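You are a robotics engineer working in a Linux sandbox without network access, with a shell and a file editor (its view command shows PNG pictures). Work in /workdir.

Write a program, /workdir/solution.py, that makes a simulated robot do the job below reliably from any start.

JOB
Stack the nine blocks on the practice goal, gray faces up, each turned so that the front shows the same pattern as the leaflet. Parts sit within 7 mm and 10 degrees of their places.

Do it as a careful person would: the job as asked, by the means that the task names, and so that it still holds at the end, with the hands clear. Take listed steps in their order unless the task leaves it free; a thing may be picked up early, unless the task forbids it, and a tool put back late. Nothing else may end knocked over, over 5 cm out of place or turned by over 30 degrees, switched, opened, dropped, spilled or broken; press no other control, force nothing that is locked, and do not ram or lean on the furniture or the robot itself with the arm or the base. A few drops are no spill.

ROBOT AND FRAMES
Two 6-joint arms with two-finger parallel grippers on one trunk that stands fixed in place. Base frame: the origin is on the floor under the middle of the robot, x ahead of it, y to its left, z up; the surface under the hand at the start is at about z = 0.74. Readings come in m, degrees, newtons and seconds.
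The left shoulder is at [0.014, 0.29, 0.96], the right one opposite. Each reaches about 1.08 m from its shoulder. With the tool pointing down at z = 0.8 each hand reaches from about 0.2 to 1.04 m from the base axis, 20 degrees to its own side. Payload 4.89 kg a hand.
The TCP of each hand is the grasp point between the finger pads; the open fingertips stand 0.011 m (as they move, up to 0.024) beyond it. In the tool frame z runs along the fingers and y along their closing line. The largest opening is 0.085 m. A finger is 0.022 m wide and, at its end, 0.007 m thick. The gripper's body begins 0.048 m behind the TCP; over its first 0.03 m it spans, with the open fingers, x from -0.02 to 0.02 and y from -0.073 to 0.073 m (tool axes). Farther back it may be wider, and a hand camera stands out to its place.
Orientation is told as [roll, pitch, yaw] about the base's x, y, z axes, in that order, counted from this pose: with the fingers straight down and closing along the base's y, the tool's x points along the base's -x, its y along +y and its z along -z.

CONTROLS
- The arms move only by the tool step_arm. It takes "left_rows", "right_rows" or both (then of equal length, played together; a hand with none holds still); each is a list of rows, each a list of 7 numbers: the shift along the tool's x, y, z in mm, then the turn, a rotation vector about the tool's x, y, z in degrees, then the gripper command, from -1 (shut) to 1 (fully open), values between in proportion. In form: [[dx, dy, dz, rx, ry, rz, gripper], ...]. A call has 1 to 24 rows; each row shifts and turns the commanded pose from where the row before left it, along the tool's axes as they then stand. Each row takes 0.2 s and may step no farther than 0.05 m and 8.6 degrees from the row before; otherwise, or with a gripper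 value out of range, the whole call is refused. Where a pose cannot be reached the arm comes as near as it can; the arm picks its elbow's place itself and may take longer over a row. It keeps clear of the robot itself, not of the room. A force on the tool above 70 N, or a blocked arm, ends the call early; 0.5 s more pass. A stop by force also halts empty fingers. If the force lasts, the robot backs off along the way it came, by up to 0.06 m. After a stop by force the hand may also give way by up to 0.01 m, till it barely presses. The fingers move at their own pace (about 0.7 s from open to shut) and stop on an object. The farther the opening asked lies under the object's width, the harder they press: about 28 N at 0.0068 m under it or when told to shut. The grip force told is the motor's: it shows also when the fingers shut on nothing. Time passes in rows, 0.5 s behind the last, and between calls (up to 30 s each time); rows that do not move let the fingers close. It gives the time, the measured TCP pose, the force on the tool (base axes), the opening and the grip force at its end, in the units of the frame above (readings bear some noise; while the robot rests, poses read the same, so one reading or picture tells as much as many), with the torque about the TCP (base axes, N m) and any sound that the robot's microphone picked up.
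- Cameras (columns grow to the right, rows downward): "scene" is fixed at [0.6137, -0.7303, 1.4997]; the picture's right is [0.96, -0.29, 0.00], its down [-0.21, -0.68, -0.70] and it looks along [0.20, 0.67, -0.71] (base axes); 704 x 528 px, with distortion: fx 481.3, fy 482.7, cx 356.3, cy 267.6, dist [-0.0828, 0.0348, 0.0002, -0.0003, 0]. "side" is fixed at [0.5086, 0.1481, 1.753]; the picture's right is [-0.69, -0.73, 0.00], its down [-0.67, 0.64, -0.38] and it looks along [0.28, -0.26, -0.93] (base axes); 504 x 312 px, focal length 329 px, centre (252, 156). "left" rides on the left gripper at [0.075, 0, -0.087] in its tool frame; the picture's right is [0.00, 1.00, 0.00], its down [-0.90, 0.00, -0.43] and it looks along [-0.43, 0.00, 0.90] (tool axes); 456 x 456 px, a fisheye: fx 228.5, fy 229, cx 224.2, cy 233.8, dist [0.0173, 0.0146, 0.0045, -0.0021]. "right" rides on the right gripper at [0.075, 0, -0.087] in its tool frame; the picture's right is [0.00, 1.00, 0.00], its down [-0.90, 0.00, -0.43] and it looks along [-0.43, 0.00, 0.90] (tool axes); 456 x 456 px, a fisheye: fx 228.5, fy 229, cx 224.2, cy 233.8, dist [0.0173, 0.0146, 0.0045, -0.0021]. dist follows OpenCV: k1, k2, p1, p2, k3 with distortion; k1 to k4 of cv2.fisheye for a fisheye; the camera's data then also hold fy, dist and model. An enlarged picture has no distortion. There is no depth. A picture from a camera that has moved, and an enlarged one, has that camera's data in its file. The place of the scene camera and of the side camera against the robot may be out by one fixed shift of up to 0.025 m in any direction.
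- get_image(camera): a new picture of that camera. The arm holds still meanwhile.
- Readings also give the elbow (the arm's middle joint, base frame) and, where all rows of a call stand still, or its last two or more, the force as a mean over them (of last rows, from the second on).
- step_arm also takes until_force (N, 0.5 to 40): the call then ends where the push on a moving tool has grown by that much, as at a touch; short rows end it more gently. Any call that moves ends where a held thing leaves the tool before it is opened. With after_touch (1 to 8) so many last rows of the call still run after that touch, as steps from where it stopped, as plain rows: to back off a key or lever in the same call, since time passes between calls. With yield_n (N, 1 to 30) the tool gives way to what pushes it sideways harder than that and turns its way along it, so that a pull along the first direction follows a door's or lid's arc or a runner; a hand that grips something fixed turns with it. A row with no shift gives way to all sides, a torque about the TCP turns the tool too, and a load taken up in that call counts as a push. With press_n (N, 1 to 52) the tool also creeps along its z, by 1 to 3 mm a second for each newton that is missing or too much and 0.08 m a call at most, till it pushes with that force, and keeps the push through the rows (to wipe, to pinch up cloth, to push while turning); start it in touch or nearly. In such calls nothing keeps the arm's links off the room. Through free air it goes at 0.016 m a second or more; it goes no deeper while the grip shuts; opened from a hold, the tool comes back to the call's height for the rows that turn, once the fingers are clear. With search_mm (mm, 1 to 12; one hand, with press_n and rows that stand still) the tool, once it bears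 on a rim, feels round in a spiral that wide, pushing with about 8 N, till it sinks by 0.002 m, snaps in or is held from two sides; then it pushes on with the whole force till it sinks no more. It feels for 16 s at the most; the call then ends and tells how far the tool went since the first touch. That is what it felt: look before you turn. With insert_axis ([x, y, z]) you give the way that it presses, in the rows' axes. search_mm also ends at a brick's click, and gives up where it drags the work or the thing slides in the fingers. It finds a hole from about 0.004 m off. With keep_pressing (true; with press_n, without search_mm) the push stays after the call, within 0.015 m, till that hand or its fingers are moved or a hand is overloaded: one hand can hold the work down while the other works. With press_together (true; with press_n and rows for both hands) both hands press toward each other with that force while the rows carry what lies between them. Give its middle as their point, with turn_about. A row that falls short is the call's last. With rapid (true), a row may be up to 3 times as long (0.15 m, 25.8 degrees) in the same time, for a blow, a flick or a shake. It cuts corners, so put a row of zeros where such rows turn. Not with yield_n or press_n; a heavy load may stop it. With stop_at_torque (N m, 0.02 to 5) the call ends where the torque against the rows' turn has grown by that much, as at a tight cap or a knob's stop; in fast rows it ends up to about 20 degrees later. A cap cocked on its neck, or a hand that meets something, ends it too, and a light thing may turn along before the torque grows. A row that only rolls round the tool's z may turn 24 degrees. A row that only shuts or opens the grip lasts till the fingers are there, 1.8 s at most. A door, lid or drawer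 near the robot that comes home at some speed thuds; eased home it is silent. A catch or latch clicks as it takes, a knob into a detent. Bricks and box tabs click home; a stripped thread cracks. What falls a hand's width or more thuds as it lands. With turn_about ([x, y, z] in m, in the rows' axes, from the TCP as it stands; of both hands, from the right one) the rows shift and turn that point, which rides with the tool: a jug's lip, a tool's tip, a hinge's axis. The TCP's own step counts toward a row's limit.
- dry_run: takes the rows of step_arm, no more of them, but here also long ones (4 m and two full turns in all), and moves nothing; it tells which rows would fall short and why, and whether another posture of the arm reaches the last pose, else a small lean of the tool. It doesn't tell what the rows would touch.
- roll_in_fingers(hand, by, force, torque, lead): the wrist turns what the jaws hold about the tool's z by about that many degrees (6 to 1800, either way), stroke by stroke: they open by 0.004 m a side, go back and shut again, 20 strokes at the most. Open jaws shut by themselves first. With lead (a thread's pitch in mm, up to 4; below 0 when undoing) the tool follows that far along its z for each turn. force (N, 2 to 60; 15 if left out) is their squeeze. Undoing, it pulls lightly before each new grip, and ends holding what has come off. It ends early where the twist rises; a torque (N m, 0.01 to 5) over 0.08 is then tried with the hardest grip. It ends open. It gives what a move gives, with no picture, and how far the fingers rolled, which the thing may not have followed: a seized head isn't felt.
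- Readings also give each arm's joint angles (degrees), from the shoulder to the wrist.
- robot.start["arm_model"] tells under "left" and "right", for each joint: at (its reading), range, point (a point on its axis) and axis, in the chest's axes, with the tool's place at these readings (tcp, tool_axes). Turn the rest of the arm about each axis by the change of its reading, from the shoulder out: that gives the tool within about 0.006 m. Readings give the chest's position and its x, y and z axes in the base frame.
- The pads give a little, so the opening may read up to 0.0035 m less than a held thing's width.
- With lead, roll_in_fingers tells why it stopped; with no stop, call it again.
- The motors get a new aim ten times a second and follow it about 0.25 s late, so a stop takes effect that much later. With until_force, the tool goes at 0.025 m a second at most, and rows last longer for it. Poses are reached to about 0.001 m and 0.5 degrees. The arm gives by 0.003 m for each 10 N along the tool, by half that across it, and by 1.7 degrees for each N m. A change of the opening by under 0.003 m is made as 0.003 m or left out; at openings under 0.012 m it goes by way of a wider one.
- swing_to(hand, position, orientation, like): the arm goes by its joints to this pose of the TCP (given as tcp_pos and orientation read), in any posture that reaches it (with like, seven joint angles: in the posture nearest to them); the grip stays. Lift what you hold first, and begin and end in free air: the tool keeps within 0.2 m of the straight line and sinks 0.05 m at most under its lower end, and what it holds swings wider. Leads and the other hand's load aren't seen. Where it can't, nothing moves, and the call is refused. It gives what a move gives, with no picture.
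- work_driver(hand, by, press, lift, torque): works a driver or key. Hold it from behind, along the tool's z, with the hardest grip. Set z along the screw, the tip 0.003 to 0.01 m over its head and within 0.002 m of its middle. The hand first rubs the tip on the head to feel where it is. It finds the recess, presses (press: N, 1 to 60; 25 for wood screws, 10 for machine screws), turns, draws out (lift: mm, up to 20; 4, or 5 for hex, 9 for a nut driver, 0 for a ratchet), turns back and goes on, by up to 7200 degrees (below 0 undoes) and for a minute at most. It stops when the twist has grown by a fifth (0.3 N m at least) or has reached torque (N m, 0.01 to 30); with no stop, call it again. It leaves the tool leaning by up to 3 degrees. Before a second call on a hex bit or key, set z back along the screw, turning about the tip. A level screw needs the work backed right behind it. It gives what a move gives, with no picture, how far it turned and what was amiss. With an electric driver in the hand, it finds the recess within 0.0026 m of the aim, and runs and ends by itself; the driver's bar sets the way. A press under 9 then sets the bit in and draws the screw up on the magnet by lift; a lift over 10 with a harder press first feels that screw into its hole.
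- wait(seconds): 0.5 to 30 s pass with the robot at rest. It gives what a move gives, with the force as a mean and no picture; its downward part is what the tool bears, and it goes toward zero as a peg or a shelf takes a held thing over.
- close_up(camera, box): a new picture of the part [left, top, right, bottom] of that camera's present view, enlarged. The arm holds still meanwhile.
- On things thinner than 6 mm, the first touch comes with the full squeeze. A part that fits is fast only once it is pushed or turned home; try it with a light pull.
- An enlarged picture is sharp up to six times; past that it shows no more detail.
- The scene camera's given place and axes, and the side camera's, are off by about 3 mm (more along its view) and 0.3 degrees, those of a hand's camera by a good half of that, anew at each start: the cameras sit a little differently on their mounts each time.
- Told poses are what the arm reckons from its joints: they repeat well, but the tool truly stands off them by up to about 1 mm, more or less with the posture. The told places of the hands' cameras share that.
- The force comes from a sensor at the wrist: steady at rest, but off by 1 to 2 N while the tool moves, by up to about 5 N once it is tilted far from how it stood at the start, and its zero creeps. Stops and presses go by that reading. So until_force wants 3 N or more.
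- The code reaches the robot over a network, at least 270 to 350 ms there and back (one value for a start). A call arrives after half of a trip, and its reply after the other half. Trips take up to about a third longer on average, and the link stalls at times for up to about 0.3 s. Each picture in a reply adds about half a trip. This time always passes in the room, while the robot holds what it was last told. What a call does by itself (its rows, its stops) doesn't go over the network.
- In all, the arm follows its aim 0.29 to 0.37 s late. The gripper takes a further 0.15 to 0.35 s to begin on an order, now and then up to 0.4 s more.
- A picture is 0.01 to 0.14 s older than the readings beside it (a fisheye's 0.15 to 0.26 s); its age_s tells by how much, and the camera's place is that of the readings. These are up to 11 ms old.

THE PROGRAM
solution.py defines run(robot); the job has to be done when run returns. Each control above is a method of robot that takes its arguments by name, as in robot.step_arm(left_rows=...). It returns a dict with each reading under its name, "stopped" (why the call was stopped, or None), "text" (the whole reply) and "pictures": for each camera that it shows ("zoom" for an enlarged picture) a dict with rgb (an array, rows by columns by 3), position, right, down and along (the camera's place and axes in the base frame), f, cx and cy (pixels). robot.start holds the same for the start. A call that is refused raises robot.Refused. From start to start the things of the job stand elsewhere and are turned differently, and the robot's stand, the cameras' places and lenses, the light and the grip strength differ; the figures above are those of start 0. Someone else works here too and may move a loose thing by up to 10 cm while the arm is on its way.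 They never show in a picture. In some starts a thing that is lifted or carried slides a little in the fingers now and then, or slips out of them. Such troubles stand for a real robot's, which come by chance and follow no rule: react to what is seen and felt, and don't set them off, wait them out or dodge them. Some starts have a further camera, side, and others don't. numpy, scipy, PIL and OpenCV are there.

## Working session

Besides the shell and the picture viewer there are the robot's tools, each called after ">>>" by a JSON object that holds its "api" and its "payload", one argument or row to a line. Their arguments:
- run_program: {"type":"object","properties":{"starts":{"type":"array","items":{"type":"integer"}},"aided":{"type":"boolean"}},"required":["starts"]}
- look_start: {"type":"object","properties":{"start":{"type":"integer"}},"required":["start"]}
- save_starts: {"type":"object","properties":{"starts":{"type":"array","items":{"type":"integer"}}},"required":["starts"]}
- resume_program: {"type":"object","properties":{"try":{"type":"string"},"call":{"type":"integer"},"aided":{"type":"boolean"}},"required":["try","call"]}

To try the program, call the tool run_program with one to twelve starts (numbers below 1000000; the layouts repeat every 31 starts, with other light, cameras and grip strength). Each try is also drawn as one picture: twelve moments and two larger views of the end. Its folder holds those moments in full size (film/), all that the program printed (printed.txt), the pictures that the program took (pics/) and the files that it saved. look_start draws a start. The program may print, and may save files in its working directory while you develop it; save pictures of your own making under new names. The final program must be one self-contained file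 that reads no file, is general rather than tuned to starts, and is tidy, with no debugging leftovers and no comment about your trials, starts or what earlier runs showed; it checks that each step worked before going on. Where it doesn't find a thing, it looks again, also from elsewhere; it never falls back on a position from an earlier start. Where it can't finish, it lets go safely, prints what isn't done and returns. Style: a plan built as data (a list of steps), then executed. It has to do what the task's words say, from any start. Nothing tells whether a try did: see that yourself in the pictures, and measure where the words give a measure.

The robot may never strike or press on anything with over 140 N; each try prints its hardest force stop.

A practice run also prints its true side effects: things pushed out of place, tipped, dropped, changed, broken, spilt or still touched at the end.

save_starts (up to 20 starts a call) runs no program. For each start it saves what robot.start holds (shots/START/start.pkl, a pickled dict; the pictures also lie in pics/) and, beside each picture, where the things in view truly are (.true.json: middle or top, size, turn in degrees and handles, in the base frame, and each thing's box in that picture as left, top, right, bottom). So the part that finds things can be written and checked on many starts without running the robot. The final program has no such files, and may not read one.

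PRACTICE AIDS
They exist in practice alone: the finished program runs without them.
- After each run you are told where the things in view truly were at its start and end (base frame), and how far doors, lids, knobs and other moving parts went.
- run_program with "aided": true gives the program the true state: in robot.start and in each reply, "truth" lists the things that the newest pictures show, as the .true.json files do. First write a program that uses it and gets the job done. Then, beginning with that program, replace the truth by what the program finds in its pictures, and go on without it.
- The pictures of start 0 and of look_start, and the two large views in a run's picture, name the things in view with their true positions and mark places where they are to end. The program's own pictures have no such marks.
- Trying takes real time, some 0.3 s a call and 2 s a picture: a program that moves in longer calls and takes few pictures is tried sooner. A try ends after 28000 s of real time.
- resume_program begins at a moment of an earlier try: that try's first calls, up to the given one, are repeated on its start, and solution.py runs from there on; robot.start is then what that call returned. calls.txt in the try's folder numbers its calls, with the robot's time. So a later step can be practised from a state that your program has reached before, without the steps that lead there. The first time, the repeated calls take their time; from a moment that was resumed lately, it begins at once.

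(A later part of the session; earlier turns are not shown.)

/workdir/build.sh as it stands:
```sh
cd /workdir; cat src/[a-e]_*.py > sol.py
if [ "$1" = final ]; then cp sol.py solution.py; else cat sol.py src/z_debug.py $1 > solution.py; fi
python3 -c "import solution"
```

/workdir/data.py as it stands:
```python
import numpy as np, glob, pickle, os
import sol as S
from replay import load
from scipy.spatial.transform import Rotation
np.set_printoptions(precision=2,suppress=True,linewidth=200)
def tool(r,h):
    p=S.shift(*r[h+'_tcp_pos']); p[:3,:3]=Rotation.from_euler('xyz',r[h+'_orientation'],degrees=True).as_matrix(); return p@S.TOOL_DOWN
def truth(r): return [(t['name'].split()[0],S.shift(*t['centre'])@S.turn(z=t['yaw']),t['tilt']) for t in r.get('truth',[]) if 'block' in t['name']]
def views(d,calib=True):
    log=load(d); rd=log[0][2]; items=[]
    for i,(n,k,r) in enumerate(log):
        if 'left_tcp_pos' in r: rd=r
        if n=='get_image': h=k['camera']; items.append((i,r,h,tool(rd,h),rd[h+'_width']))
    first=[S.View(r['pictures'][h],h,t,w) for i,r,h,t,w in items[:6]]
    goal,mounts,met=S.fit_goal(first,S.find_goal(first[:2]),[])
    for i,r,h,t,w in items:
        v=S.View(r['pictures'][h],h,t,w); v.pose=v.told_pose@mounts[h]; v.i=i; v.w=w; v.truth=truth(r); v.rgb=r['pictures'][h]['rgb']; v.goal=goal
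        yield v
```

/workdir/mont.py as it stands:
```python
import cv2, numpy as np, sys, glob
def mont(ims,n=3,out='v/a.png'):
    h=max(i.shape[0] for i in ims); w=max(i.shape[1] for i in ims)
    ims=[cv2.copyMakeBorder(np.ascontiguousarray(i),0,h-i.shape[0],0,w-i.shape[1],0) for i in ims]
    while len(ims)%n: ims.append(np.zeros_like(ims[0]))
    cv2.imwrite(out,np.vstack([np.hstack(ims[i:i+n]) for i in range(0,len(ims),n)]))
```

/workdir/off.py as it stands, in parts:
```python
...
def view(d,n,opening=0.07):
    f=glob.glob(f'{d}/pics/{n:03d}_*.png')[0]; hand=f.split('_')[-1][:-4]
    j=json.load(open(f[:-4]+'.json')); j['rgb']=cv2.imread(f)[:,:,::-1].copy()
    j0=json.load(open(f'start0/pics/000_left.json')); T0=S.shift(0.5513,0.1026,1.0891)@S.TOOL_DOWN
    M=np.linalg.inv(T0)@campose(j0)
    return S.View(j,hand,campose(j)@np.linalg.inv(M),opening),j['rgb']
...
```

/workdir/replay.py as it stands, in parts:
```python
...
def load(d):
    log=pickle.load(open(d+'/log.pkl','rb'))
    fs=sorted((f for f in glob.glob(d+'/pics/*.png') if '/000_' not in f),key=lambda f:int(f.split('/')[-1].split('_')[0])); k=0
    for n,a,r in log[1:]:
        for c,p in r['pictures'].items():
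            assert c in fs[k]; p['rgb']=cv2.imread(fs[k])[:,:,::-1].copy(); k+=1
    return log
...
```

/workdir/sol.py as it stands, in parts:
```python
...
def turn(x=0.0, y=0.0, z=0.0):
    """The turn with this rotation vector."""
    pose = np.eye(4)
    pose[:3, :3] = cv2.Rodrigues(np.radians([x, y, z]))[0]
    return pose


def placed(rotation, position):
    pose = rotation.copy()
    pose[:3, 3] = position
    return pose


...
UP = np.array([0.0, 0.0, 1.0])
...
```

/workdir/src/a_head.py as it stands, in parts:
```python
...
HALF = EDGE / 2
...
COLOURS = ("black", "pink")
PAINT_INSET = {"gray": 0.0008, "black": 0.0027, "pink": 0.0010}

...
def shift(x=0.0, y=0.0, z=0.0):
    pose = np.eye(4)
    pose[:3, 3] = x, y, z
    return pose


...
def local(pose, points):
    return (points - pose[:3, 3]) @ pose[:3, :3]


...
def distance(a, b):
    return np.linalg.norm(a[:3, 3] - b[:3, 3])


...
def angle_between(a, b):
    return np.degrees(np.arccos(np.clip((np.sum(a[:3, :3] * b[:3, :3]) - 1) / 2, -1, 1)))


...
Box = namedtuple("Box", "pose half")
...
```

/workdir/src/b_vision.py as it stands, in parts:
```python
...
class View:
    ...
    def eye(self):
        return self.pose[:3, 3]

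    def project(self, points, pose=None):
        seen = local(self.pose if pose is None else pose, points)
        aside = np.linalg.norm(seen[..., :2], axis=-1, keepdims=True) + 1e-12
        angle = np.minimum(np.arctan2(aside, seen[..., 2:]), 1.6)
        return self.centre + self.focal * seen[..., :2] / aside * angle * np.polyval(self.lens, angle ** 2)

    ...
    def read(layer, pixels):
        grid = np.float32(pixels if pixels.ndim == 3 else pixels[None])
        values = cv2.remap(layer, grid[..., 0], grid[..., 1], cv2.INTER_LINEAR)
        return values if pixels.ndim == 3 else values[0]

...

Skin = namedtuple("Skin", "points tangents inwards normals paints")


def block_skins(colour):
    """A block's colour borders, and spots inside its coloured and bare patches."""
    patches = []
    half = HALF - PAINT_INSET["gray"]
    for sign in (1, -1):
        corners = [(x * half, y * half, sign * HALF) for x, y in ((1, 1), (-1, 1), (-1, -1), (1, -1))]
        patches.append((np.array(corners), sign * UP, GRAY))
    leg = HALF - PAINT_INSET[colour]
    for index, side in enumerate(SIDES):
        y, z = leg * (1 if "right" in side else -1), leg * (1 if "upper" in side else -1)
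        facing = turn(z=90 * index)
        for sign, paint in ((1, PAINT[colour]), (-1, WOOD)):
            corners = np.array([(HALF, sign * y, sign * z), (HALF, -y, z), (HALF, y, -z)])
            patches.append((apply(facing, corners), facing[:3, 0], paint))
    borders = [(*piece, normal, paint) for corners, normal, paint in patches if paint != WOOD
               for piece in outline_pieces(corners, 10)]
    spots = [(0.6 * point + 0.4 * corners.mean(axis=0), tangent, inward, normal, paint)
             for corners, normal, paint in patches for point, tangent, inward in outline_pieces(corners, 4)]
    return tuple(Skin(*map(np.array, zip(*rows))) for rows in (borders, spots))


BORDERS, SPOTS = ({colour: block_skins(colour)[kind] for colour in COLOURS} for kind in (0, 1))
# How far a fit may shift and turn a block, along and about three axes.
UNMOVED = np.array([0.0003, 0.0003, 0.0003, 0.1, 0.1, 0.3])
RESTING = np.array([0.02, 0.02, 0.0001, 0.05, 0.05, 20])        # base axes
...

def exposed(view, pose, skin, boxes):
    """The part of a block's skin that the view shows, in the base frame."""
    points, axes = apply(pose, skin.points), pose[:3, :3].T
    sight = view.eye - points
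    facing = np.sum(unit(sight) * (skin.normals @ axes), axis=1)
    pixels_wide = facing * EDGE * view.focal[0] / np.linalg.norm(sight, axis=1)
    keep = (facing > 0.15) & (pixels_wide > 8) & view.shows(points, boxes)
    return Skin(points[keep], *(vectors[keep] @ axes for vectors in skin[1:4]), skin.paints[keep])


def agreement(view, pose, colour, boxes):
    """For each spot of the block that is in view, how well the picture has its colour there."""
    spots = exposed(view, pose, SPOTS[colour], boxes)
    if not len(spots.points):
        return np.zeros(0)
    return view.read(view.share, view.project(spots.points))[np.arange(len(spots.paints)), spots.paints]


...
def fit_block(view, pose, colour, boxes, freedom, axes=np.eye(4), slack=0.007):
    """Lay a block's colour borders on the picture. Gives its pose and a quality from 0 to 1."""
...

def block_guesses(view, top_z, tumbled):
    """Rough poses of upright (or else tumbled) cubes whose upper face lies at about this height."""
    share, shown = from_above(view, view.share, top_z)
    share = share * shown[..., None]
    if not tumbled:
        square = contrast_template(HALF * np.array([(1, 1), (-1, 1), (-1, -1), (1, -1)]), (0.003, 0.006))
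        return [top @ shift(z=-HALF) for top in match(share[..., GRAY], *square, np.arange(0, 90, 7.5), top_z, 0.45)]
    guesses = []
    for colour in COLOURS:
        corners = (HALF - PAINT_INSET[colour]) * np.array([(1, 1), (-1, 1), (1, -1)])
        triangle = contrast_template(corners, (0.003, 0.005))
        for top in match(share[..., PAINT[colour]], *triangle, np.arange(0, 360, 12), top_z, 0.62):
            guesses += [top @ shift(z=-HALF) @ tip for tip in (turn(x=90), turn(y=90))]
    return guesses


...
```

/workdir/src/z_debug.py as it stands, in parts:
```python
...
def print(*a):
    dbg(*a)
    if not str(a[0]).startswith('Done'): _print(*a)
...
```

```bash
cd /workdir && python3 - <<'E'
p='src/a_head.py'; s=open(p).read()
s=s.replace('PAINT_INSET = {"gray": 0.0008, "black": 0.0027, "pink": 0.0010}','PAINT_INSET = {"gray": 0.0006, "black": 0.0034, "pink": 0.0016}\nGRAY_OVERLAP = 0.001                            # the gray paint runs this far down the rounded edges')
open(p,'w').write(s)
p='src/b_vision.py'; s=open(p).read()
s=s.replace('''        corners = [(x * half, y * half, sign * HALF) for x, y in ((1, 1), (-1, 1), (-1, -1), (1, -1))]
''','''        corners = [(x * half, y * half, sign * (HALF - GRAY_OVERLAP)) for x, y in SQUARE]
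''').replace('''Skin = namedtuple("Skin", "points tangents inwards normals paints")
''','''Skin = namedtuple("Skin", "points tangents inwards normals paints")
SQUARE = np.array([(1, 1), (-1, 1), (-1, -1), (1, -1)])
''').replace('HALF * np.array([(1, 1), (-1, 1), (-1, -1), (1, -1)])','HALF * SQUARE')
open(p,'w').write(s)
E
sh build.sh; cat > t9.py <<'E'
from data import *
rest=[];held=[]
rng=np.random.default_rng(0)
for ri,d in enumerate(sorted(glob.glob('runs/009_*'))):
    for v in views(d):
        for bi,(c,p,tilt) in enumerate(v.truth):
            if S.distance(p,v.pose)>0.45: continue
            boxes=[S.Box(q,np.full(3,S.HALF)) for k,(_,q,_) in enumerate(v.truth) if k!=bi]
            if abs(v.w-S.EDGE)<0.005 and S.distance(p,v.tool)<0.04:
                f,q=S.fit_block(v,p,c,boxes,S.HELD,v.tool)
                held.append([int(d.split('start')[1]),v.i,*(1000*(S.local(v.tool,f[:3,3])-S.local(v.tool,p[:3,3]))),np.degrees(np.arccos(min(1,f[2,2]))),tilt,q,*1000*S.local(v.tool,p[:3,3])]); continue
            if tilt>1: continue
            for z in [S.TABLE_Z+S.HALF]+[S.GOAL_Z+(k+.5)*S.EDGE for k in range(4)]:
                if abs(p[2,3]-z)<0.0007: p[2,3]=z
            sk=S.exposed(v,p,S.BORDERS[c],boxes)
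            if len(sk.points)<27: continue
            g=S.shift(*rng.normal(0,0.001,2))@p
            f,q=S.fit_block(v,g,c,boxes,S.RESTING); _,u=S.fit_block(v,g,c,boxes,S.UNMOVED,slack=0.003); a=S.agreement(v,g,c,boxes)
            away=S.distance(p,v.pose)
            rest.append([int(d.split('start')[1]),v.i,bi,away*1000,(v.eye[2]-p[2,3])/away,np.sum(sk.normals[:,2]>.7),len(sk.points),S.distance(f,p)*1000,S.angle_between(f,p),q,u,a.mean() if len(a) else -1,len(a),p[2,3]*1000])
np.save('v/rest.npy',rest); np.save('v/held.npy',held)
E
cat > t10.py <<'E'
import numpy as np
np.set_printoptions(precision=2,suppress=True,linewidth=200)
R=np.load('v/rest.npy'); H=np.load('v/held.npy')
print('held',len(H),H[:,2:8].mean(0),H[:,2:8].std(0)); print(H[(np.abs(H[:,2:5]).max(1)>2)|(H[:,7]<0.7)|(H[:,6]>1)|(abs(H[:,10]-5)>2)])
for lo,hi in ((0,140),(140,200),(200,280),(280,360),(360,450)):
  for name,m in (('steep',(R[:,4]>.55)&(R[:,5]>=27)),('other',~((R[:,4]>.55)&(R[:,5]>=27)))):
    r=R[m&(R[:,3]>lo)&(R[:,3]<=hi)]
    if len(r): print(lo,hi,name,len(r),'err',np.percentile(r[:,7],[50,95,100]),'ang',np.percentile(r[:,8],[50,95,100]),'q',np.percentile(r[:,9],[0,2,10,50]),'u',np.percentile(r[:,10],[0,2,10,50]),'a',np.percentile(r[:,11],[0,1,5,50]))
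E
python3 t9.py; python3 t10.py
```

```text
held 182 [ 0.09  0.05 -0.13  1.1   0.74  0.86] [1.19 0.26 1.48 1.44 1.2  0.11]
[[  1.    27.     4.35  -0.77  -3.28   4.28   1.     0.8   -0.09  -0.3    5.4 ]
 [  1.    58.     1.68  -0.12  -3.84   1.72   0.     0.86   0.23   0.06   5.9 ]
 [  1.   109.    -1.11  -0.     1.     0.31   1.     0.46  -0.88   0.19   4.49]
 [  1.   123.    -1.05   0.02   2.05   0.55   0.     0.74   0.37  -0.42   5.1 ]
 [  1.   141.    -0.73   0.09   1.96   0.57   1.     0.62  -0.54  -0.31   4.11]
 [  1.   156.     2.31  -0.62  -1.78   1.51   0.     0.77   0.23   0.03   5.3 ]
 [ 11.    25.     3.22  -0.67  -1.72   3.56   1.     0.67  -0.93  -0.93   5.47]
 [ 11.    89.    -0.1    0.27   1.4    2.79   3.     0.86   1.72  -0.89   5.26]
 [ 11.   105.    -1.21  -0.09   1.13   0.36   2.     0.53  -1.3    0.31   5.67]
 [ 11.   120.    -0.6   -0.37   1.25   4.42   5.     0.83   0.23  -0.41   5.85]
 [ 11.   150.     1.17   0.3    2.84   5.91   0.     1.    -0.65   0.03   5.1 ]
 [ 11.   152.    -0.9    0.21   0.84   2.69   4.     0.97  -0.03  -0.41   4.74]
 [ 11.   224.    -0.09  -0.12   1.53   2.49   3.     1.     0.31  -0.69   4.74]
 [ 18.    24.     5.26  -0.34  -3.23   3.97   2.     0.7   -0.6   -0.19   4.19]
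 [ 18.    43.    -0.7    0.28   1.15   9.2    9.     0.97   0.73   0.21   5.49]
 [ 18.    58.     2.14   0.26  -5.16   2.73   0.     0.96  -0.29  -0.71   5.  ]
 [ 18.    60.     0.06  -0.    -0.22   1.99   2.     0.96  -0.5    0.2    5.28]
 [ 18.   105.    -0.15   0.25   1.91   0.14   0.     0.96  -0.52  -0.67  39.6 ]
 [ 18.   156.     0.86   0.35   0.74   0.68   1.     0.97   0.39   0.06   7.4 ]
 [ 18.   158.     0.68   0.2   -1.43   0.2    1.     0.94   0.79  -0.37   8.52]
 [ 18.   188.     0.39  -0.02   0.76   2.72   3.     0.78  -0.56   0.51   5.28]
 [ 18.   233.    -0.39  -0.04   1.23   1.39   2.     0.93  -0.34   0.09   5.11]
 [ 18.   247.    -0.27  -0.34   0.41   0.66   1.     0.96  -0.5    0.23  10.2 ]
 [ 18.   249.     0.69   0.01   0.03   0.64   1.     0.96  -1.2   -0.22  10.4 ]
 [  2.   136.     1.1   -0.04  -2.86   0.01   1.     0.82  -0.62   0.09   5.44]
 [  2.   177.     0.1   -0.35  -6.1    5.82   1.     0.78   0.49   0.28   6.06]
 [  3.    48.    -2.08   0.01   1.92   0.32   1.     0.82  -0.77  -0.28   4.69]
 [  3.    79.     0.84   0.2   -2.95   1.16   0.     0.9    0.18  -0.6    5.1 ]
 [  3.   113.    -0.64  -0.05   0.06   0.68   2.     0.74  -0.97   0.5    6.8 ]
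 [  3.   128.    -0.25   0.07  -0.34   2.66   3.     0.97  -0.6   -0.61   5.85]
 [  3.   144.    -1.7    0.22   1.27   0.08   1.     0.62  -0.21  -0.31   5.96]
 [  4.    40.     0.35   0.01  -0.81   0.7    2.     0.94  -0.85  -0.01   4.88]
 [  4.    57.    -0.06   0.13  -0.65   1.56   1.     0.51   0.11  -0.59   5.6 ]
 [  4.    72.     1.49  -0.15  -2.99   1.61   0.     0.94  -0.37   0.3    4.7 ]
 [  4.    74.     0.4   -0.02   0.51   2.55   2.     0.9    0.12   0.6    4.61]
 [  4.   123.     1.76  -0.15  -2.98   0.32   2.     0.8   -0.36   0.29   5.84]
 [  4.   138.    -2.32  -0.01  -1.     2.33   0.     0.59   0.3    0.11   4.91]
 [  4.   152.     2.67   0.53  -2.55   1.62   0.     0.88   0.62  -0.28   5.79]
 [  5.    24.     1.94  -0.17   3.43   7.42   2.     0.63  -0.31  -0.3    4.69]
 [  5.    40.     6.12  -0.35  -4.35   4.03   1.     0.71  -0.48   0.11   4.79]
 [  5.    56.     0.74  -0.03  -0.46   1.83   2.     0.9   -1.35   0.2    5.26]
 [  5.    72.    -1.13   0.01  -1.12   0.5    1.     0.66   0.74  -0.31   5.41]
 [  5.   120.     0.26  -0.03  -0.57   0.71   2.     0.96  -0.84  -0.28   4.08]
 [  5.   153.     0.48   0.23  -2.01   0.84   1.     0.97  -0.25  -0.38   4.7 ]
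 [  8.    27.     6.35  -0.    -4.76   4.93   1.     0.68   0.3    0.52   5.4 ]
 [  8.    43.    -0.87   0.23   2.48   2.28   1.     0.84  -0.26  -0.41   5.5 ]
 [  8.    76.     1.33   0.17  -2.3    0.02   1.     0.94   0.05  -0.39   3.6 ]
 [  8.    92.    -0.68  -0.28  -0.21   2.66   3.     0.89  -0.51   0.89   5.42]
 [  8.   108.    -1.79  -0.05   1.04   0.3    1.     0.6   -0.2    0.61   6.33]
 [  8.   121.     1.73  -0.03  -4.23   2.92   0.     0.91  -0.38   1.12   6.4 ]
 [  8.   123.    -0.39   0.18   0.42   2.7    4.     0.85   0.04  -0.21   5.39]
 [  8.   169.    -0.2    0.12   0.67   7.47   8.     0.86   3.39   0.1    5.44]
 [  8.   186.     1.07  -0.32  -5.84   3.69   2.     0.73  -0.51   0.21   5.57]]
0 140 steep 133 err [0.66 1.37 2.56] ang [0.37 0.86 1.73] q [0.65 0.71 0.89 0.97] u [0.27 0.39 0.75 0.96] a [0.76 0.8  0.85 1.  ]
0 140 other 24 err [0.83 1.83 3.23] ang [0.25 1.1  5.24] q [0.83 0.86 0.92 1.  ] u [0.71 0.74 0.81 0.99] a [0.59 0.64 0.85 1.  ]
140 200 steep 313 err [0.57 1.19 1.82] ang [0.26 0.77 1.31] q [0.65 0.8  0.93 1.  ] u [0.   0.27 0.65 0.99] a [0.8  0.85 0.89 1.  ]
140 200 other 116 err [0.67 1.86 2.36] ang [0.39 0.84 2.04] q [0.65 0.81 0.93 1.  ] u [0.2  0.31 0.59 0.96] a [0.77 0.79 0.88 1.  ]
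200 280 steep 305 err [0.68 1.59 2.6 ] ang [0.29 0.84 1.36] q [0.76 0.8  0.87 1.  ] u [0.1  0.39 0.67 0.95] a [0.79 0.82 0.86 1.  ]
200 280 other 380 err [ 1.02  4.22 12.38] ang [ 0.51  4.02 18.44] q [0.58 0.66 0.82 0.99] u [0.   0.25 0.56 0.91] a [0.65 0.76 0.81 1.  ]
280 360 steep 124 err [0.77 1.46 1.97] ang [0.35 0.97 1.62] q [0.81 0.86 0.93 1.  ] u [0.29 0.5  0.83 0.99] a [0.76 0.84 0.86 1.  ]
280 360 other 237 err [1.37 2.98 6.26] ang [0.62 2.21 5.26] q [0.44 0.65 0.77 0.97] u [0.   0.26 0.53 0.87] a [0.71 0.73 0.78 0.99]
360 450 steep 70 err [0.84 2.03 2.44] ang [0.43 1.22 2.91] q [0.86 0.9  0.95 1.  ] u [0.43 0.65 0.89 0.99] a [0.86 0.88 0.92 1.  ]
360 450 other 84 err [1.22 2.6  4.15] ang [0.69 2.27 2.93] q [0.   0.9  0.97 1.  ] u [0.35 0.61 0.8  0.99] a [0.66 0.81 0.95 1.  ]
```

```bash
cd /workdir && cat > t11.py <<'E'
from data import *
import cv2,sys
from mont import mont
ims=[]
for s,idx in eval(sys.argv[1]):
    for v in views(f'runs/009_start{s}'):
        if v.i not in idx: continue
        bi=np.argmin([S.distance(p,v.tool) for _,p,_ in v.truth]); c,p,t=v.truth[bi]
        boxes=[S.Box(q,np.full(3,S.HALF)) for k,(_,q,_) in enumerate(v.truth) if k!=bi]
        f,q=S.fit_block(v,p,c,boxes,S.HELD,v.tool); k=2.4
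        im=cv2.resize(np.clip(v.rgb[:,:,::-1]*1.5,0,255).astype(np.uint8),None,fx=k,fy=k,interpolation=cv2.INTER_CUBIC)
        for pose,col in ((p,(0,255,0)),(f,(255,255,0))):
            for x in v.project(S.exposed(v,pose,S.BORDERS[c],boxes).points): cv2.circle(im,tuple(((x+.5)*k).astype(int).tolist()),1,col,-1)
        ims.append(im[::-1,::-1][int(70*k):int(260*k),int(135*k):int(325*k)])
mont(ims,3)
E
python3 t11.py "((8,(27,186)),(5,(40,)),(1,(58,)),(2,(177,)),(18,(58,)))"; grep -n "" runs/009_start18/dbg.txt | sed -n '38,200p' | cut -d: -f2- | grep -v "grasp\|Done" | cut -c1-170
```

```text
[93 215s]     stopped in row 6 (left hand): touch [0.6894, 0.0003, 0.7699] 0.0508 [-0.3, 0.0, 1.0] 
[96 218s]   result [-1.9  0.5 -0. ] 0.5
[96 218s] MOVE black (688.1,0.5,765.4 yaw -90.5 tilt 0.0) right tool 0.4 yaw -0.5 tilt 0.0) -> (815.2,-229.9,795.4 yaw -180.0 tilt 0.0) .4 yaw -90.0 tilt 0.0)
[99 227s]   - gone pink (623.7,81.8,765.3 yaw -105.0 tilt 0.0)
[99 227s]   + new pink (697.8,98.4,765.4 yaw -102.9 tilt 0.0) True
[105 242s]   - gone black (813.9,-121.0,795.3 yaw -179.9 tilt 0.0)
[105 242s]   - gone black (814.6,-174.2,795.4 yaw -0.6 tilt 0.0)
[105 242s]   + new black (863.5,-188.8,795.4 yaw 9.4 tilt 0.0) False
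[105 242s]   + new black (833.3,-126.7,795.4 yaw 11.1 tilt 0.0) False
[109 252s]     stopped in row 5 (right hand): touch [0.8137, -0.2289, 0.8415] 0.0508 [0.1, 0.0, 1.2] 
[112 255s]   result [-1.3 -1.  -0. ] 3.9
[116 263s] MOVE black (833.4,-126.8,795.4 yaw -168.5 tilt 0.0) right tool .4 yaw -78.5 tilt 0.0) -> (690.0,-160.0,765.4 yaw -90.0 tilt 0.0) 0.4 yaw -0.0 tilt 0.0)
[129 295s]     stopped in row 7 (right hand): touch [0.6879, -0.1604, 0.7706] 0.0508 [-0.3, -0.1, 0.5] 
[132 299s]   result [-2.  -0.2 -0. ] 0.3
[132 299s] MOVE black (813.3,-230.0,795.4 yaw -175.4 tilt 0.0) right tool 00.4 yaw 4.6 tilt 0.0) -> (790.0,-340.0,765.4 yaw 180.0 tilt 0.0) 0.4 yaw -0.0 tilt 0.0)
[144 325s]     stopped in row 7 (right hand): touch [0.7896, -0.34, 0.7713] 0.0513 [-0.2, -0.6, 0.9] 
[147 328s]   result [-1.2  0.4 -0. ] 0.5
[147 328s] MOVE black (863.3,-188.9,795.4 yaw 9.4 tilt 0.0) right tool .4 yaw -80.6 tilt 0.0) -> (815.1,-123.5,795.4 yaw -180.0 tilt 0.0) 0.4 yaw 90.0 tilt 0.0)
[160 360s]     stopped in row 7 (right hand): touch [0.8157, -0.1239, 0.8043] 0.0508 [-0.8, -0.6, 0.8] 
[163 364s]   result [-0.1 -1.8 -0. ] 0.5
[163 364s] MOVE black (688.0,-160.9,765.3 yaw -89.2 tilt 0.0) right tool 70.3 yaw 0.8 tilt 0.0) -> (815.2,-176.7,795.4 yaw 0.0 tilt 0.0) 0.4 yaw 90.0 tilt 0.0)
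[175 393s]     stopped in row 7 (right hand): touch [0.8152, -0.1794, 0.8003] 0.0508 [-0.3, -0.4, 0.0] 
[178 396s]   result [-0.7 -2.8 -0. ] 0.2
[178 396s] MOVE black (788.9,-339.3,765.4 yaw 179.7 tilt 0.0) right tool 0.4 yaw 89.7 tilt 0.0) -> (815.2,-229.9,795.4 yaw -180.0 tilt 0.0) 0.4 yaw 90.0 tilt 0.0)
[190 422s]     stopped in row 6 (right hand): touch [0.8155, -0.2327, 0.8011] 0.0508 [-1.0, -0.5, 0.2] 
[193 425s]   result [-0.3 -3.3 -0. ] 0.2
[193 425s] MOVE pink (697.8,98.4,765.4 yaw -102.9 tilt 0.0) right tool .4 yaw -12.9 tilt 0.0) -> (815.1,-123.5,846.2 yaw -90.0 tilt 0.0) 51.2 yaw 0.0 tilt 0.0)
[208 458s]   result [-1.6  0.7 -0. ] 1.2
[208 458s] MOVE pink (795.8,47.0,765.3 yaw 43.2 tilt 0.0) right tool 0.3 yaw 43.2 tilt 0.0) -> (815.2,-176.7,846.2 yaw 90.0 tilt 0.0) 1.2 yaw 90.0 tilt 0.0)
[223 490s]   result [-0.7 -1.7 -0. ] 0.0
[223 490s] MOVE pink (965.2,-360.8,765.3 yaw 22.7 tilt 0.0) right tool .2 yaw 22.7 tilt 15.0) -> (815.1,-123.5,897.0 yaw 0.0 tilt 0.0) 1.8 yaw 0.0 tilt 15.0)
[238 522s]   result [-3.2  0.8 -0. ] 0.7
[238 522s] MOVE pink (897.0,194.2,765.4 yaw 151.6 tilt 0.0) left tool .4 yaw -28.4 tilt 0.0) -> (750.0,40.0,765.4 yaw 135.0 tilt 0.0) .4 yaw -45.0 tilt 0.0)
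[251 555s]     stopped in row 6 (left hand): touch [0.7495, 0.0409, 0.7763] 0.0508 [0.0, -0.3, 0.7] 
[254 559s]   result [-0.6  0.1 -0. ] 0.7
[254 559s] MOVE pink (749.4,40.1,765.4 yaw 135.7 tilt 0.0) right tool 0.4 yaw 45.7 tilt 0.0) -> (815.2,-176.7,897.0 yaw -180.0 tilt 0.0) 2.0 yaw 90.0 tilt 0.0)
[270 595s]   result [ 0.3 -1.5 -0. ] 0.1
[270 595s] MOVE black (900.7,77.8,765.4 yaw 46.6 tilt 0.0) left tool 7 yaw -43.4 tilt 30.0) -> (815.2,-150.1,947.8 yaw 90.0 tilt 0.0) 2.1 yaw 0.0 tilt 30.0)
[283 629s]     stopped in row 6 (left hand): touch [0.8073, -0.151, 0.9513] 0.0508 [-0.4, -0.6, 1.2] 
[286 632s]   result [-3.9 -0.8 -0. ] 0.8
[286 632s] MOVE black (811.2,-150.9,947.8 yaw 90.9 tilt 0.0) right tool 52.8 yaw 0.9 tilt 0.0) -> (815.2,-150.1,947.8 yaw 90.0 tilt 0.0) 52.8 yaw 0.0 tilt 0.0)
[299 664s]     stopped in row 7 (right hand): touch [0.8142, -0.1506, 0.9533] 0.0513 [-0.6, -0.7, 0.9] 
[302 667s]   result [-1.7 -0.5 -0. ] 0.1
[305 675s] goal (815.2,-150.1,770.0 yaw 0.0 tilt 0.0) [array([-1.2,  1. , -0.7]), array([-0.4, -0.6,  0.4])] (1057.7,104.7,863.2 yaw 1.5 tilt 27.0)
[305 675s] final black (815.4,-69.6,795.3 yaw -0.0 tilt 0.0)
[305 675s] final black (814.5,-123.1,795.4 yaw 180.0 tilt 0.0)
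[305 675s] final black (815.3,-178.3,795.4 yaw -0.2 tilt 0.0)
[305 675s] final black (814.8,-233.1,795.4 yaw 179.5 tilt 0.0)
[305 675s] final pink (813.4,-122.9,846.2 yaw -90.3 tilt 0.0)
[305 675s] final pink (814.6,-178.3,846.2 yaw 91.1 tilt 0.0)
[305 675s] final pink (812.4,-124.0,897.0 yaw -0.1 tilt 0.0)
[305 675s] final pink (814.9,-178.1,897.0 yaw -179.3 tilt 0.0)
[305 675s] final black (813.4,-150.7,947.8 yaw 90.1 tilt 0.0)
```

View /workdir/v/a.png

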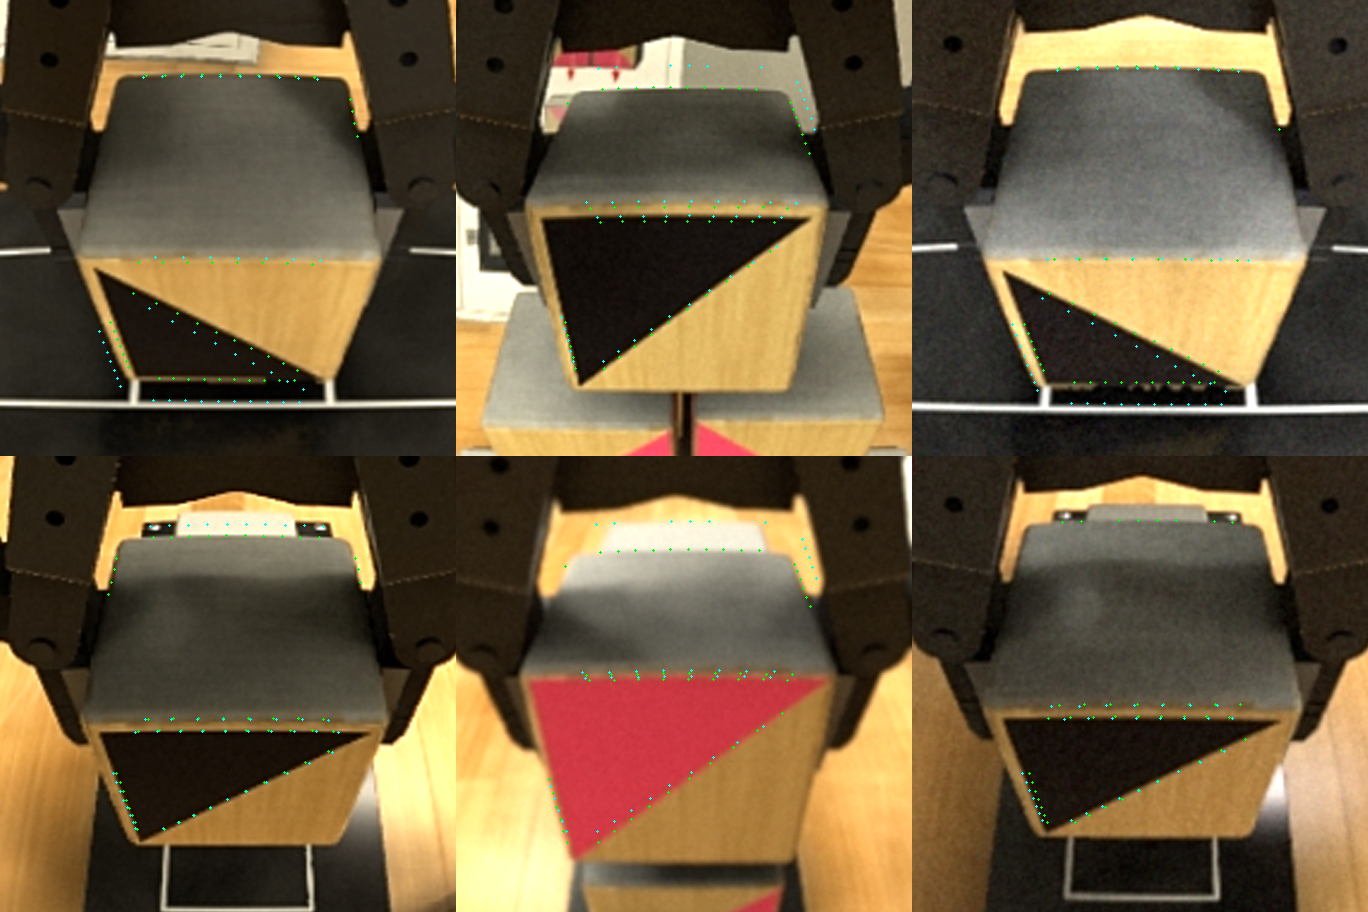

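```bash
cd /workdir && cat > t12.py <<'E'
from data import *
rng=np.random.default_rng(0); out=[]
P=[(0.0003,0.3,0.003),(0.0003,0.3,0.006),(0.0006,0.5,0.006),(0.0012,1,0.006)]
for ri,d in enumerate(sorted(glob.glob('runs/009_*'))):
    for v in views(d):
        for bi,(c,p,tilt) in enumerate(v.truth):
            if S.distance(p,v.pose)>0.45 or tilt>1 or (abs(v.w-S.EDGE)<0.005 and S.distance(p,v.tool)<0.05): continue
            boxes=[S.Box(q,np.full(3,S.HALF)) for k,(_,q,_) in enumerate(v.truth) if k!=bi]+[S.Box(v.goal@S.shift(z=-0.015),S.GOAL_SIZE/2)]
            for z in [S.TABLE_Z+S.HALF]+[S.GOAL_Z+(k+.5)*S.EDGE for k in range(4)]:
                if abs(p[2,3]-z)<0.0007: p[2,3]=z
            sk=S.exposed(v,p,S.BORDERS[c],boxes)
            if len(sk.points)<27: continue
            away=S.distance(p,v.pose); steep=(v.eye[2]-p[2,3])/away>.55 and np.sum(sk.normals[:,2]>.7)>=27
            if steep and rng.random()<0.6: continue
            a=rng.random()*6.28; row=[int(d.split('start')[1]),v.i,bi,away,steep]
            for m in (0.002,0.008,0.02):
                g=S.shift(m*np.cos(a),m*np.sin(a))@p
                for s,r,sl in P:
                    f,u=S.fit_block(v,g,c,boxes,np.array([s,s,0.0003,.1,.1,r]),slack=sl); row+=[u,1000*np.linalg.norm((f-g)[:2,3])]
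            out.append(row)
np.save('v/conf.npy',out)
E
time python3 t12.py; cat > t13.py <<'E'
import numpy as np
np.set_printoptions(precision=2,suppress=True,linewidth=200)
C=np.load('v/conf.npy'); D=C[:,5:].reshape(len(C),3,4,2)
for st in (1,0):
  for k in range(4):
    d=D[C[:,4]==st][:,:,k]
    print(st,k,len(d),'same u',np.percentile(d[:,0,0],[0,1,5,20]),'shift',np.percentile(d[:,0,1],[50,99,100]),'| 8: u',np.percentile(d[:,1,0],[20,50,80]),'shift|u>.55',np.percentile(np.r_[d[d[:,1,0]>.55,1,1],8],[1,10,50]),'| 20: u',np.percentile(d[:,2,0],[50,95,100]))
print(C[D[:,0,2,0]<0.6][:,:13])
E
python3 t13.py
```

```text
1 0 375 same u [0.26 0.34 0.47 0.67] shift [0.86 1.81 2.25] | 8: u [0.   0.11 0.36] shift|u>.55 [0.01 0.03 0.34] | 20: u [0.01 0.2  0.72]
1 1 375 same u [0.27 0.36 0.47 0.69] shift [0.87 1.82 2.43] | 8: u [0.   0.11 0.36] shift|u>.55 [0.01 0.03 0.42] | 20: u [0.01 0.2  0.72]
1 2 375 same u [0.7  0.76 0.86 0.94] shift [1.7  2.8  3.23] | 8: u [0.19 0.39 0.66] shift|u>.55 [0.07 0.8  4.75] | 20: u [0.02 0.28 0.74]
1 3 375 same u [0.6  0.76 0.86 0.95] shift [1.95 3.16 3.61] | 8: u [0.49 0.95 1.  ] shift|u>.55 [0.54 2.52 7.18] | 20: u [0.08 0.39 0.74]
0 0 841 same u [0.   0.22 0.33 0.57] shift [0.44 1.52 2.05] | 8: u [0.   0.14 0.32] shift|u>.55 [0.05 0.08 0.24] | 20: u [0.01 0.22 0.67]
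0 1 841 same u [0.   0.22 0.34 0.57] shift [0.44 1.55 2.06] | 8: u [0.   0.14 0.32] shift|u>.55 [0.05 0.08 0.24] | 20: u [0.01 0.21 0.67]
0 2 841 same u [0.43 0.51 0.65 0.84] shift [1.24 2.5  2.91] | 8: u [0.04 0.24 0.45] shift|u>.55 [0.17 0.42 1.77] | 20: u [0.02 0.27 0.89]
0 3 841 same u [0.49 0.63 0.74 0.89] shift [1.81 3.18 3.87] | 8: u [0.27 0.72 0.99] shift|u>.55 [0.63 2.45 6.13] | 20: u [0.05 0.37 0.89]
[[ 11.    25.     1.     0.22   0.     0.34   0.65   0.34   0.65   0.55   1.22   0.81   2.57]
 [ 11.   118.     3.     0.25   0.     0.43   0.12   0.43   0.12   0.43   0.55   0.86   2.86]
 [ 11.   125.     3.     0.25   0.     0.44   0.16   0.44   0.15   0.48   0.71   0.92   2.64]
 [ 11.   162.     1.     0.3    0.     0.57   0.12   0.57   0.12   0.57   0.54   0.75   3.13]
 [ 11.   164.     3.     0.3    0.     0.57   0.11   0.57   0.11   0.58   0.48   0.75   1.72]
 [ 11.   166.     3.     0.3    0.     0.53   0.16   0.53   0.16   0.51   0.74   0.75   2.55]
 [ 11.   170.     1.     0.3    0.     0.57   0.24   0.57   0.24   0.58   0.75   0.8    2.08]
 [ 11.   170.     3.     0.3    0.     0.22   0.13   0.22   0.13   0.57   0.92   0.65   2.56]
 [ 11.   177.     3.     0.3    0.     0.55   0.21   0.55   0.21   0.52   0.69   0.75   2.1 ]
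 [ 11.   183.     3.     0.3    0.     0.29   0.28   0.29   0.28   0.57   1.29   0.58   1.99]
 [ 11.   185.     1.     0.3    0.     0.28   0.2    0.28   0.2    0.57   1.15   0.64   1.92]
 [ 18.   289.     5.     0.27   0.     0.51   0.1    0.51   0.1    0.52   0.74   0.8    2.63]
 [ 18.   291.     1.     0.26   0.     0.12   0.28   0.12   0.28   0.53   1.4    0.58   2.05]
 [ 18.   291.     8.     0.26   0.     0.55   0.22   0.55   0.22   0.55   0.45   0.71   1.98]
 [ 18.   295.     5.     0.27   0.     0.33   0.16   0.33   0.16   0.45   0.74   0.68   1.95]
 [  2.   213.     0.     0.3    0.     0.3    0.33   0.3    0.33   0.55   1.21   0.76   2.23]
 [  2.   213.     1.     0.3    0.     0.42   0.21   0.42   0.21   0.56   0.77   0.69   1.34]
 [  3.   152.     3.     0.37   0.     0.46   0.33   0.46   0.33   0.54   1.12   0.65   2.05]
 [  3.   167.     2.     0.29   0.     0.5    0.36   0.5    0.36   0.58   1.33   0.6    2.19]
 [  3.   170.     0.     0.3    0.     0.29   0.28   0.29   0.28   0.49   0.96   0.68   2.57]
 [  3.   170.     4.     0.25   0.     0.32   0.24   0.32   0.24   0.49   1.14   0.96   2.23]
 [  3.   192.     0.     0.3    0.     0.54   0.32   0.54   0.32   0.57   0.88   0.49   1.2 ]
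 [  3.   192.     4.     0.25   0.     0.49   0.23   0.49   0.23   0.56   0.91   0.96   1.71]
 [  3.   199.     0.     0.3    0.     0.4    0.26   0.4    0.26   0.47   0.82   0.54   1.54]
 [  4.   128.     8.     0.25   0.     0.27   0.1    0.27   0.1    0.51   1.44   0.95   3.02]
 [  4.   143.     5.     0.17   0.     0.51   0.2    0.51   0.21   0.47   1.24   0.81   2.99]
 [  4.   159.     1.     0.28   0.     0.27   0.25   0.27   0.25   0.58   1.32   0.66   2.35]
 [  5.     7.     4.     0.29   0.     0.38   0.09   0.38   0.09   0.44   1.08   0.96   2.92]]
real	3m59.683s
user	3m58.571s
sys	0m0.725s
```

```bash
cd /workdir && grep -B5 -A2 "slipped out" runs/009_start2/dbg.txt | grep -v Done | cut -c1-250; cat > t14.py <<'E'
import pickle,numpy as np,sys
from data import *
for d in sorted(glob.glob('runs/009_*')):
    log=pickle.load(open(d+'/log.pkl','rb')); prev=None
    for i,(n,k,r) in enumerate(log):
        if n!='step_arm': continue
        h='left' if 'left_rows' in k else 'right'
        cur=None
        if abs(r[h+'_width']-0.0508)<0.005 and truth(r):
            T=tool(r,h); c,p,t=min(truth(r),key=lambda x:S.distance(x[1],T))
            if S.distance(p,T)<0.048: cur=np.r_[1000*S.local(T,p[:3,3]),t]
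        if cur is not None and prev is not None and (np.abs(cur-prev)[:3].max()>2.5 or cur[3]-prev[3]>3): print(d,i,prev,cur,len(k[h+'_rows']),r[h+'_finger_force'],r[h+'_width'],r['stopped'])
        prev=cur
E
python3 t14.py
```

```text
[36 88s]   result [ 1.2  1.7 -0. ] 0.4
[36 88s] MOVE black (681.3,-181.4,765.4 yaw -19.4 tilt 0.0) right tool 0.4 yaw 70.6 tilt 0.0) -> (865.3,-26.6,795.4 yaw -0.0 tilt 0.0) 0.4 yaw 90.0 tilt 0.0)
[43 108s]     stopped in row 4 (right hand): the held thing left the tool [0.6812, -0.1812, 0.8346] 0.04 [-0.2, 1.1, -0.4] 
[43 108s]    set_down failed
[43 108s] A black block slipped out of the right hand.
[46 112s]   + new black (673.1,-185.2,765.4 yaw -12.8 tilt 0.0) True
[46 112s] MOVE black (673.1,-185.2,765.4 yaw -12.8 tilt 0.0) right tool 0.4 yaw 77.2 tilt 0.0) -> (865.3,-26.6,795.4 yaw -0.0 tilt 0.0) 0.4 yaw 90.0 tilt 0.0)
--
[61 142s] MOVE black (942.9,241.9,765.4 yaw 36.1 tilt 0.0) left tool .4 yaw -53.9 tilt 0.0) -> (865.4,79.8,795.4 yaw -0.0 tilt 0.0) .4 yaw -90.0 tilt 0.0)
[69 164s]     stopped in row 6 (left hand): the held thing left the tool [0.913, 0.1828, 0.834] 0.0022 [-0.1, -0.3, -0.3] 
[69 164s]   travel failed left (913.0,182.8,834.0 yaw 89.9 tilt 0.2) (865.5,84.8,865.4 yaw 89.7 tilt 0.3)
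[69 164s]    set_down failed
[69 164s] A black block slipped out of the left hand.
[72 168s]   + new black (922.5,191.4,765.4 yaw 50.9 tilt 0.0) False
[79 183s] MOVE black (843.9,-251.9,765.4 yaw 19.1 tilt 0.0) right tool 7 yaw -70.9 tilt 30.0) -> (865.4,79.8,795.4 yaw -0.0 tilt 0.0) 7 yaw -90.0 tilt 30.0)
--
[141 329s] MOVE pink (942.2,370.8,765.4 yaw 23.5 tilt 0.0) left tool .2 yaw 23.5 tilt 15.0) -> (865.3,26.6,897.0 yaw -0.0 tilt 0.0) .8 yaw -0.0 tilt 15.0)
[148 347s]     stopped in row 7 (left hand): the held thing left the tool [0.8988, 0.1852, 0.8427] 0.0371 [0.5, -0.1, 0.2] 
[148 347s]   travel failed left (898.8,185.2,842.7 yaw 178.7 tilt 14.9) (863.0,26.5,965.3 yaw 178.9 tilt 14.9)
[148 347s]    set_down failed
[148 347s] A pink block slipped out of the left hand.
[151 350s]   + new pink (923.9,255.3,765.4 yaw 6.1 tilt 0.0) True
[151 350s] MOVE pink (923.9,255.3,765.4 yaw 6.1 tilt 0.0) left tool 2 yaw -83.9 tilt 15.0) -> (865.3,26.6,897.0 yaw -0.0 tilt 0.0) 8 yaw -90.0 tilt 15.0)
runs/009_start11 119 [-0.05 -0.53  6.65  0.  ] [ 0.23 -0.41  5.85  5.  ] 5 26.7 0.0512 None
runs/009_start11 151 [-0.65  0.03  5.1   0.  ] [-0.03 -0.41  4.74  4.  ] 5 25.0 0.0524 None
runs/009_start18 40 [0.64 0.3  5.51 0.  ] [0.57 0.1  5.26 9.  ] 5 29.9 0.0508 stopped in row 5 (right hand): the force on the tool changed by as much as was asked; the commanded pose now lies on the row's line, as far along as the tool got
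runs/009_start18 103 [ 0.11 -0.01  6.1   0.  ] [-1.03  0.14 39.9   0.  ] 4 30.6 0.0508 None
runs/009_start18 154 [0.07 0.14 5.   0.  ] [ 1.29 -0.33  8.01  1.  ] 24 30.9 0.0508 None
runs/009_start18 246 [-0.68  0.62  4.7   0.  ] [-0.5   0.23 10.2   1.  ] 7 30.6 0.0508 None
runs/009_start2 68 [-0.21 -0.69  5.3   0.  ] [-0.8 -0.   8.3  0. ] 4 33.4 0.0508 None
runs/009_start5 25 [-0.31 -0.3   4.69  2.  ] [-0.16 -0.12  4.06  7.  ] 5 40.6 0.0508 None
runs/009_start8 122 [-0.39  0.12  6.41  0.  ] [ 0.04 -0.21  5.39  4.  ] 5 21.8 0.0507 None
runs/009_start8 168 [ 1.46 -0.08  5.72  0.  ] [3.39 0.1  5.44 8.  ] 9 21.8 0.0507 None
```

```bash
cd /workdir && cp -r src v/src_009 && cat > ed.py <<'E'
def sub(p,old,new):
    p='src/'+p; s=open(p).read(); assert s.count(old)==1,(s.count(old),old); open(p,'w').write(s.replace(old,new))
def between(p,a,b,new):
    p='src/'+p; s=open(p).read(); i=s.index(a); j=s.index(b,i) if b else len(s); open(p,'w').write(s[:i]+new+s[j:])
E
python3 - <<'E'
from ed import *
V='b_vision.py'
between(V,'UNMOVED = ','\n\ndef exposed','''NUDGED = np.array([0.0012, 0.0012, 0.0003, 0.1, 0.1, 1])        # base axes
RESTING = np.array([0.02, 0.02, 0.0001, 0.05, 0.05, 20])
FREE = np.array([0.02, 0.02, 0.02, 20, 20, 20])
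HELD = np.array([0.0005, 0.0003, 0.0005, 0.1, 0.3, 0.1])        # tool axes
SLID = np.array([0.01, 0.0003, 0.01, 0.1, 10, 0.1])
''')
sub(V,'def block_guesses','''def fit_held_block(view, expected, colour, boxes):
    """The pose of a block between the fingers, where it may have slid and turned."""
    pose, quality = fit_block(view, expected, colour, boxes, HELD, view.tool, slack=0.002)
    if quality > 0.85:
        return pose
    axle = view.tool[:3, 1]
    slides = itertools.product(np.linspace(-0.01, 0.01, 5), np.linspace(-0.005, 0.04, 10), range(-32, 33, 8))
    guesses = [placed(turn(*angle * axle) @ expected, expected[:3, 3] + aside * np.cross(axle, UP) - down * UP)
               for aside, down, angle in slides]
    guesses.sort(key=lambda guess: -np.sum(agreement(view, guess, colour, boxes) - 0.8))
    fits = [fit_block(view, guess, colour, boxes, SLID, view.tool, slack=0.004) for guess in guesses[:24]]
    slid, rival = max(fits, key=lambda fit: fit[1] - 0.02 * angle_between(fit[0], expected))
    return slid if rival > max(quality + 0.15, 0.5) else pose


def block_guesses''')
E
sh build.sh; cat > t15.py <<'E'
from data import *
import time
rng=np.random.default_rng(0); out=[]; t0=time.time()
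for ri,d in enumerate(sorted(glob.glob('runs/009_*'))):
    for v in views(d):
        for bi,(c,p,tilt) in enumerate(v.truth):
            if not(abs(v.w-S.EDGE)<0.005 and S.distance(p,v.tool)<0.05) or tilt>2: continue
            boxes=[S.Box(q,np.full(3,S.HALF)) for k,(_,q,_) in enumerate(v.truth) if k!=bi]+[S.Box(v.goal@S.shift(z=-0.015),S.GOAL_SIZE/2)]
            row=[int(d.split('start')[1]),v.i]; ax=v.tool[:3,1]; sd=np.cross(ax,S.UP)
            for x,z,a in ((rng.normal(0,.0005),rng.normal(0,.0005),0),(rng.normal(0,.002),rng.choice([.003,.006,.02]),rng.choice([0,0,6,-6,15,-15]))):
                g=S.placed(S.turn(*a*ax)@p,p[:3,3]+x*sd+z*S.UP)
                f=S.fit_held_block(v,g,c,boxes); row+=[z*1000,a,1000*(f-p)[:3,3]@sd,1000*(f-p)[2,3],S.angle_between(f,p)]
            out.append(row)
O=np.array(out); print(len(O),time.time()-t0)
for k in (4,9): print(np.percentile(abs(O[:,k:k+3]),[50,90,98,100],axis=0).T)
print(O[(abs(O[:,[4,5,9,10]]).max(1)>3)|(O[:,[6,11]].max(1)>4)])
E
python3 t15.py
```

```text
173 192.69918084144592
[[ 0.29  0.75  1.29  7.79]
 [ 0.32  0.84  1.39 20.8 ]
 [ 0.17  0.32  0.45 32.65]]
[[ 0.62  1.99  3.03 11.  ]
 [ 0.81  3.74  9.77 20.  ]
 [ 0.55  2.75 10.71 32.76]]
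[[  1.    60.     0.68   0.    -0.4    0.73   0.1    6.    -6.    -0.62   6.74   5.7 ]
 [  1.    75.     0.05   0.     0.13  -0.07   0.02  20.   -15.    -0.84   3.76   2.45]
 [  1.   109.    -0.16   0.     0.26  -0.28   0.09  20.    -6.     2.92  20.     6.  ]
 [  1.   158.    -1.1    0.    -0.11  -0.93   0.27  20.   -15.    -2.74   4.6    2.48]
 [ 11.    71.    -0.29   0.     0.38  -0.29   0.07   3.     0.    -2.     3.08   0.1 ]
 [ 11.   105.     0.1    0.     0.19  -0.18   0.29   3.     0.     1.39   3.     0.  ]
 [ 11.   150.    -0.51   0.     0.22  -0.19   0.02   6.     0.    -6.63   3.22   0.65]
 [ 11.   193.     0.58   0.     0.71   0.14   0.05   3.   -15.    -2.39   5.03   4.05]
 [ 18.    58.     0.19   0.    -0.01   0.05   0.24   6.   -15.    -2.38   5.8    3.05]
 [ 18.    60.     0.51   0.     0.08   1.38   0.44   6.     0.    -2.96   6.41   0.13]
 [ 18.   158.     0.68   0.    -0.35   0.73   0.03  20.    -6.    -1.21   3.13   0.96]
 [ 18.   173.     0.8    0.    -0.03   0.55   0.03   6.     0.    -3.09   5.39   0.28]
 [  2.    88.    -0.23   0.     0.16  -0.22   0.05   3.    -6.     2.67   3.     5.97]
 [  2.    90.     0.09   0.    -0.12  -0.09   0.06   3.    15.    -1.61   3.    15.  ]
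 [  2.   159.     0.14   0.     0.17  -0.37   0.16   6.    -6.    -1.37   4.93   6.23]
 [  3.    64.     0.04   0.     0.31   0.31   0.04   6.   -15.    -1.77  10.54  12.65]
 [  3.    79.     0.22   0.     0.19   0.3    0.03  20.    -6.    -1.11   3.66   1.45]
 [  3.   144.    -0.47   0.     1.03  -0.89   0.11   3.     0.     1.52  -8.78   3.13]
 [  3.   158.     0.27   0.    -0.23  -0.61   0.02   3.   -15.   -11.     7.67   5.03]
 [  4.    57.    -0.13   0.    -7.79 -19.81  32.65   6.     0.    -9.1  -18.02  32.76]
 [  4.   138.     0.94   0.     1.91   5.55   8.9    6.     0.     1.62   5.55   8.8 ]
 [  4.   152.    -0.38   0.     0.12   0.43   0.18   6.    -6.    -1.95   4.73   6.2 ]
 [  5.    70.     0.21   0.     0.58   0.84   0.18   3.     0.    -1.09   3.43   0.  ]
 [  5.    72.    -0.95   0.    -2.52 -20.8   27.1   20.     0.     1.38   0.94   0.31]
 [  5.    88.     0.24   0.     0.01   0.32   0.03   6.    -6.     2.47 -14.75  12.21]
 [  5.   120.    -0.62   0.     0.38  -0.26   0.46   6.     0.    -2.08   4.68   0.26]
 [  8.    76.     0.08   0.     0.19  -0.04   0.07   6.     0.    -1.71   3.41   0.48]
 [  8.   121.     0.27   0.     0.38  -0.25   0.24  20.     0.    -2.58   3.45   2.81]
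 [  8.   167.    -0.61   0.     0.12  -0.38   0.08   6.   -15.    -2.73   6.16   6.19]]
```

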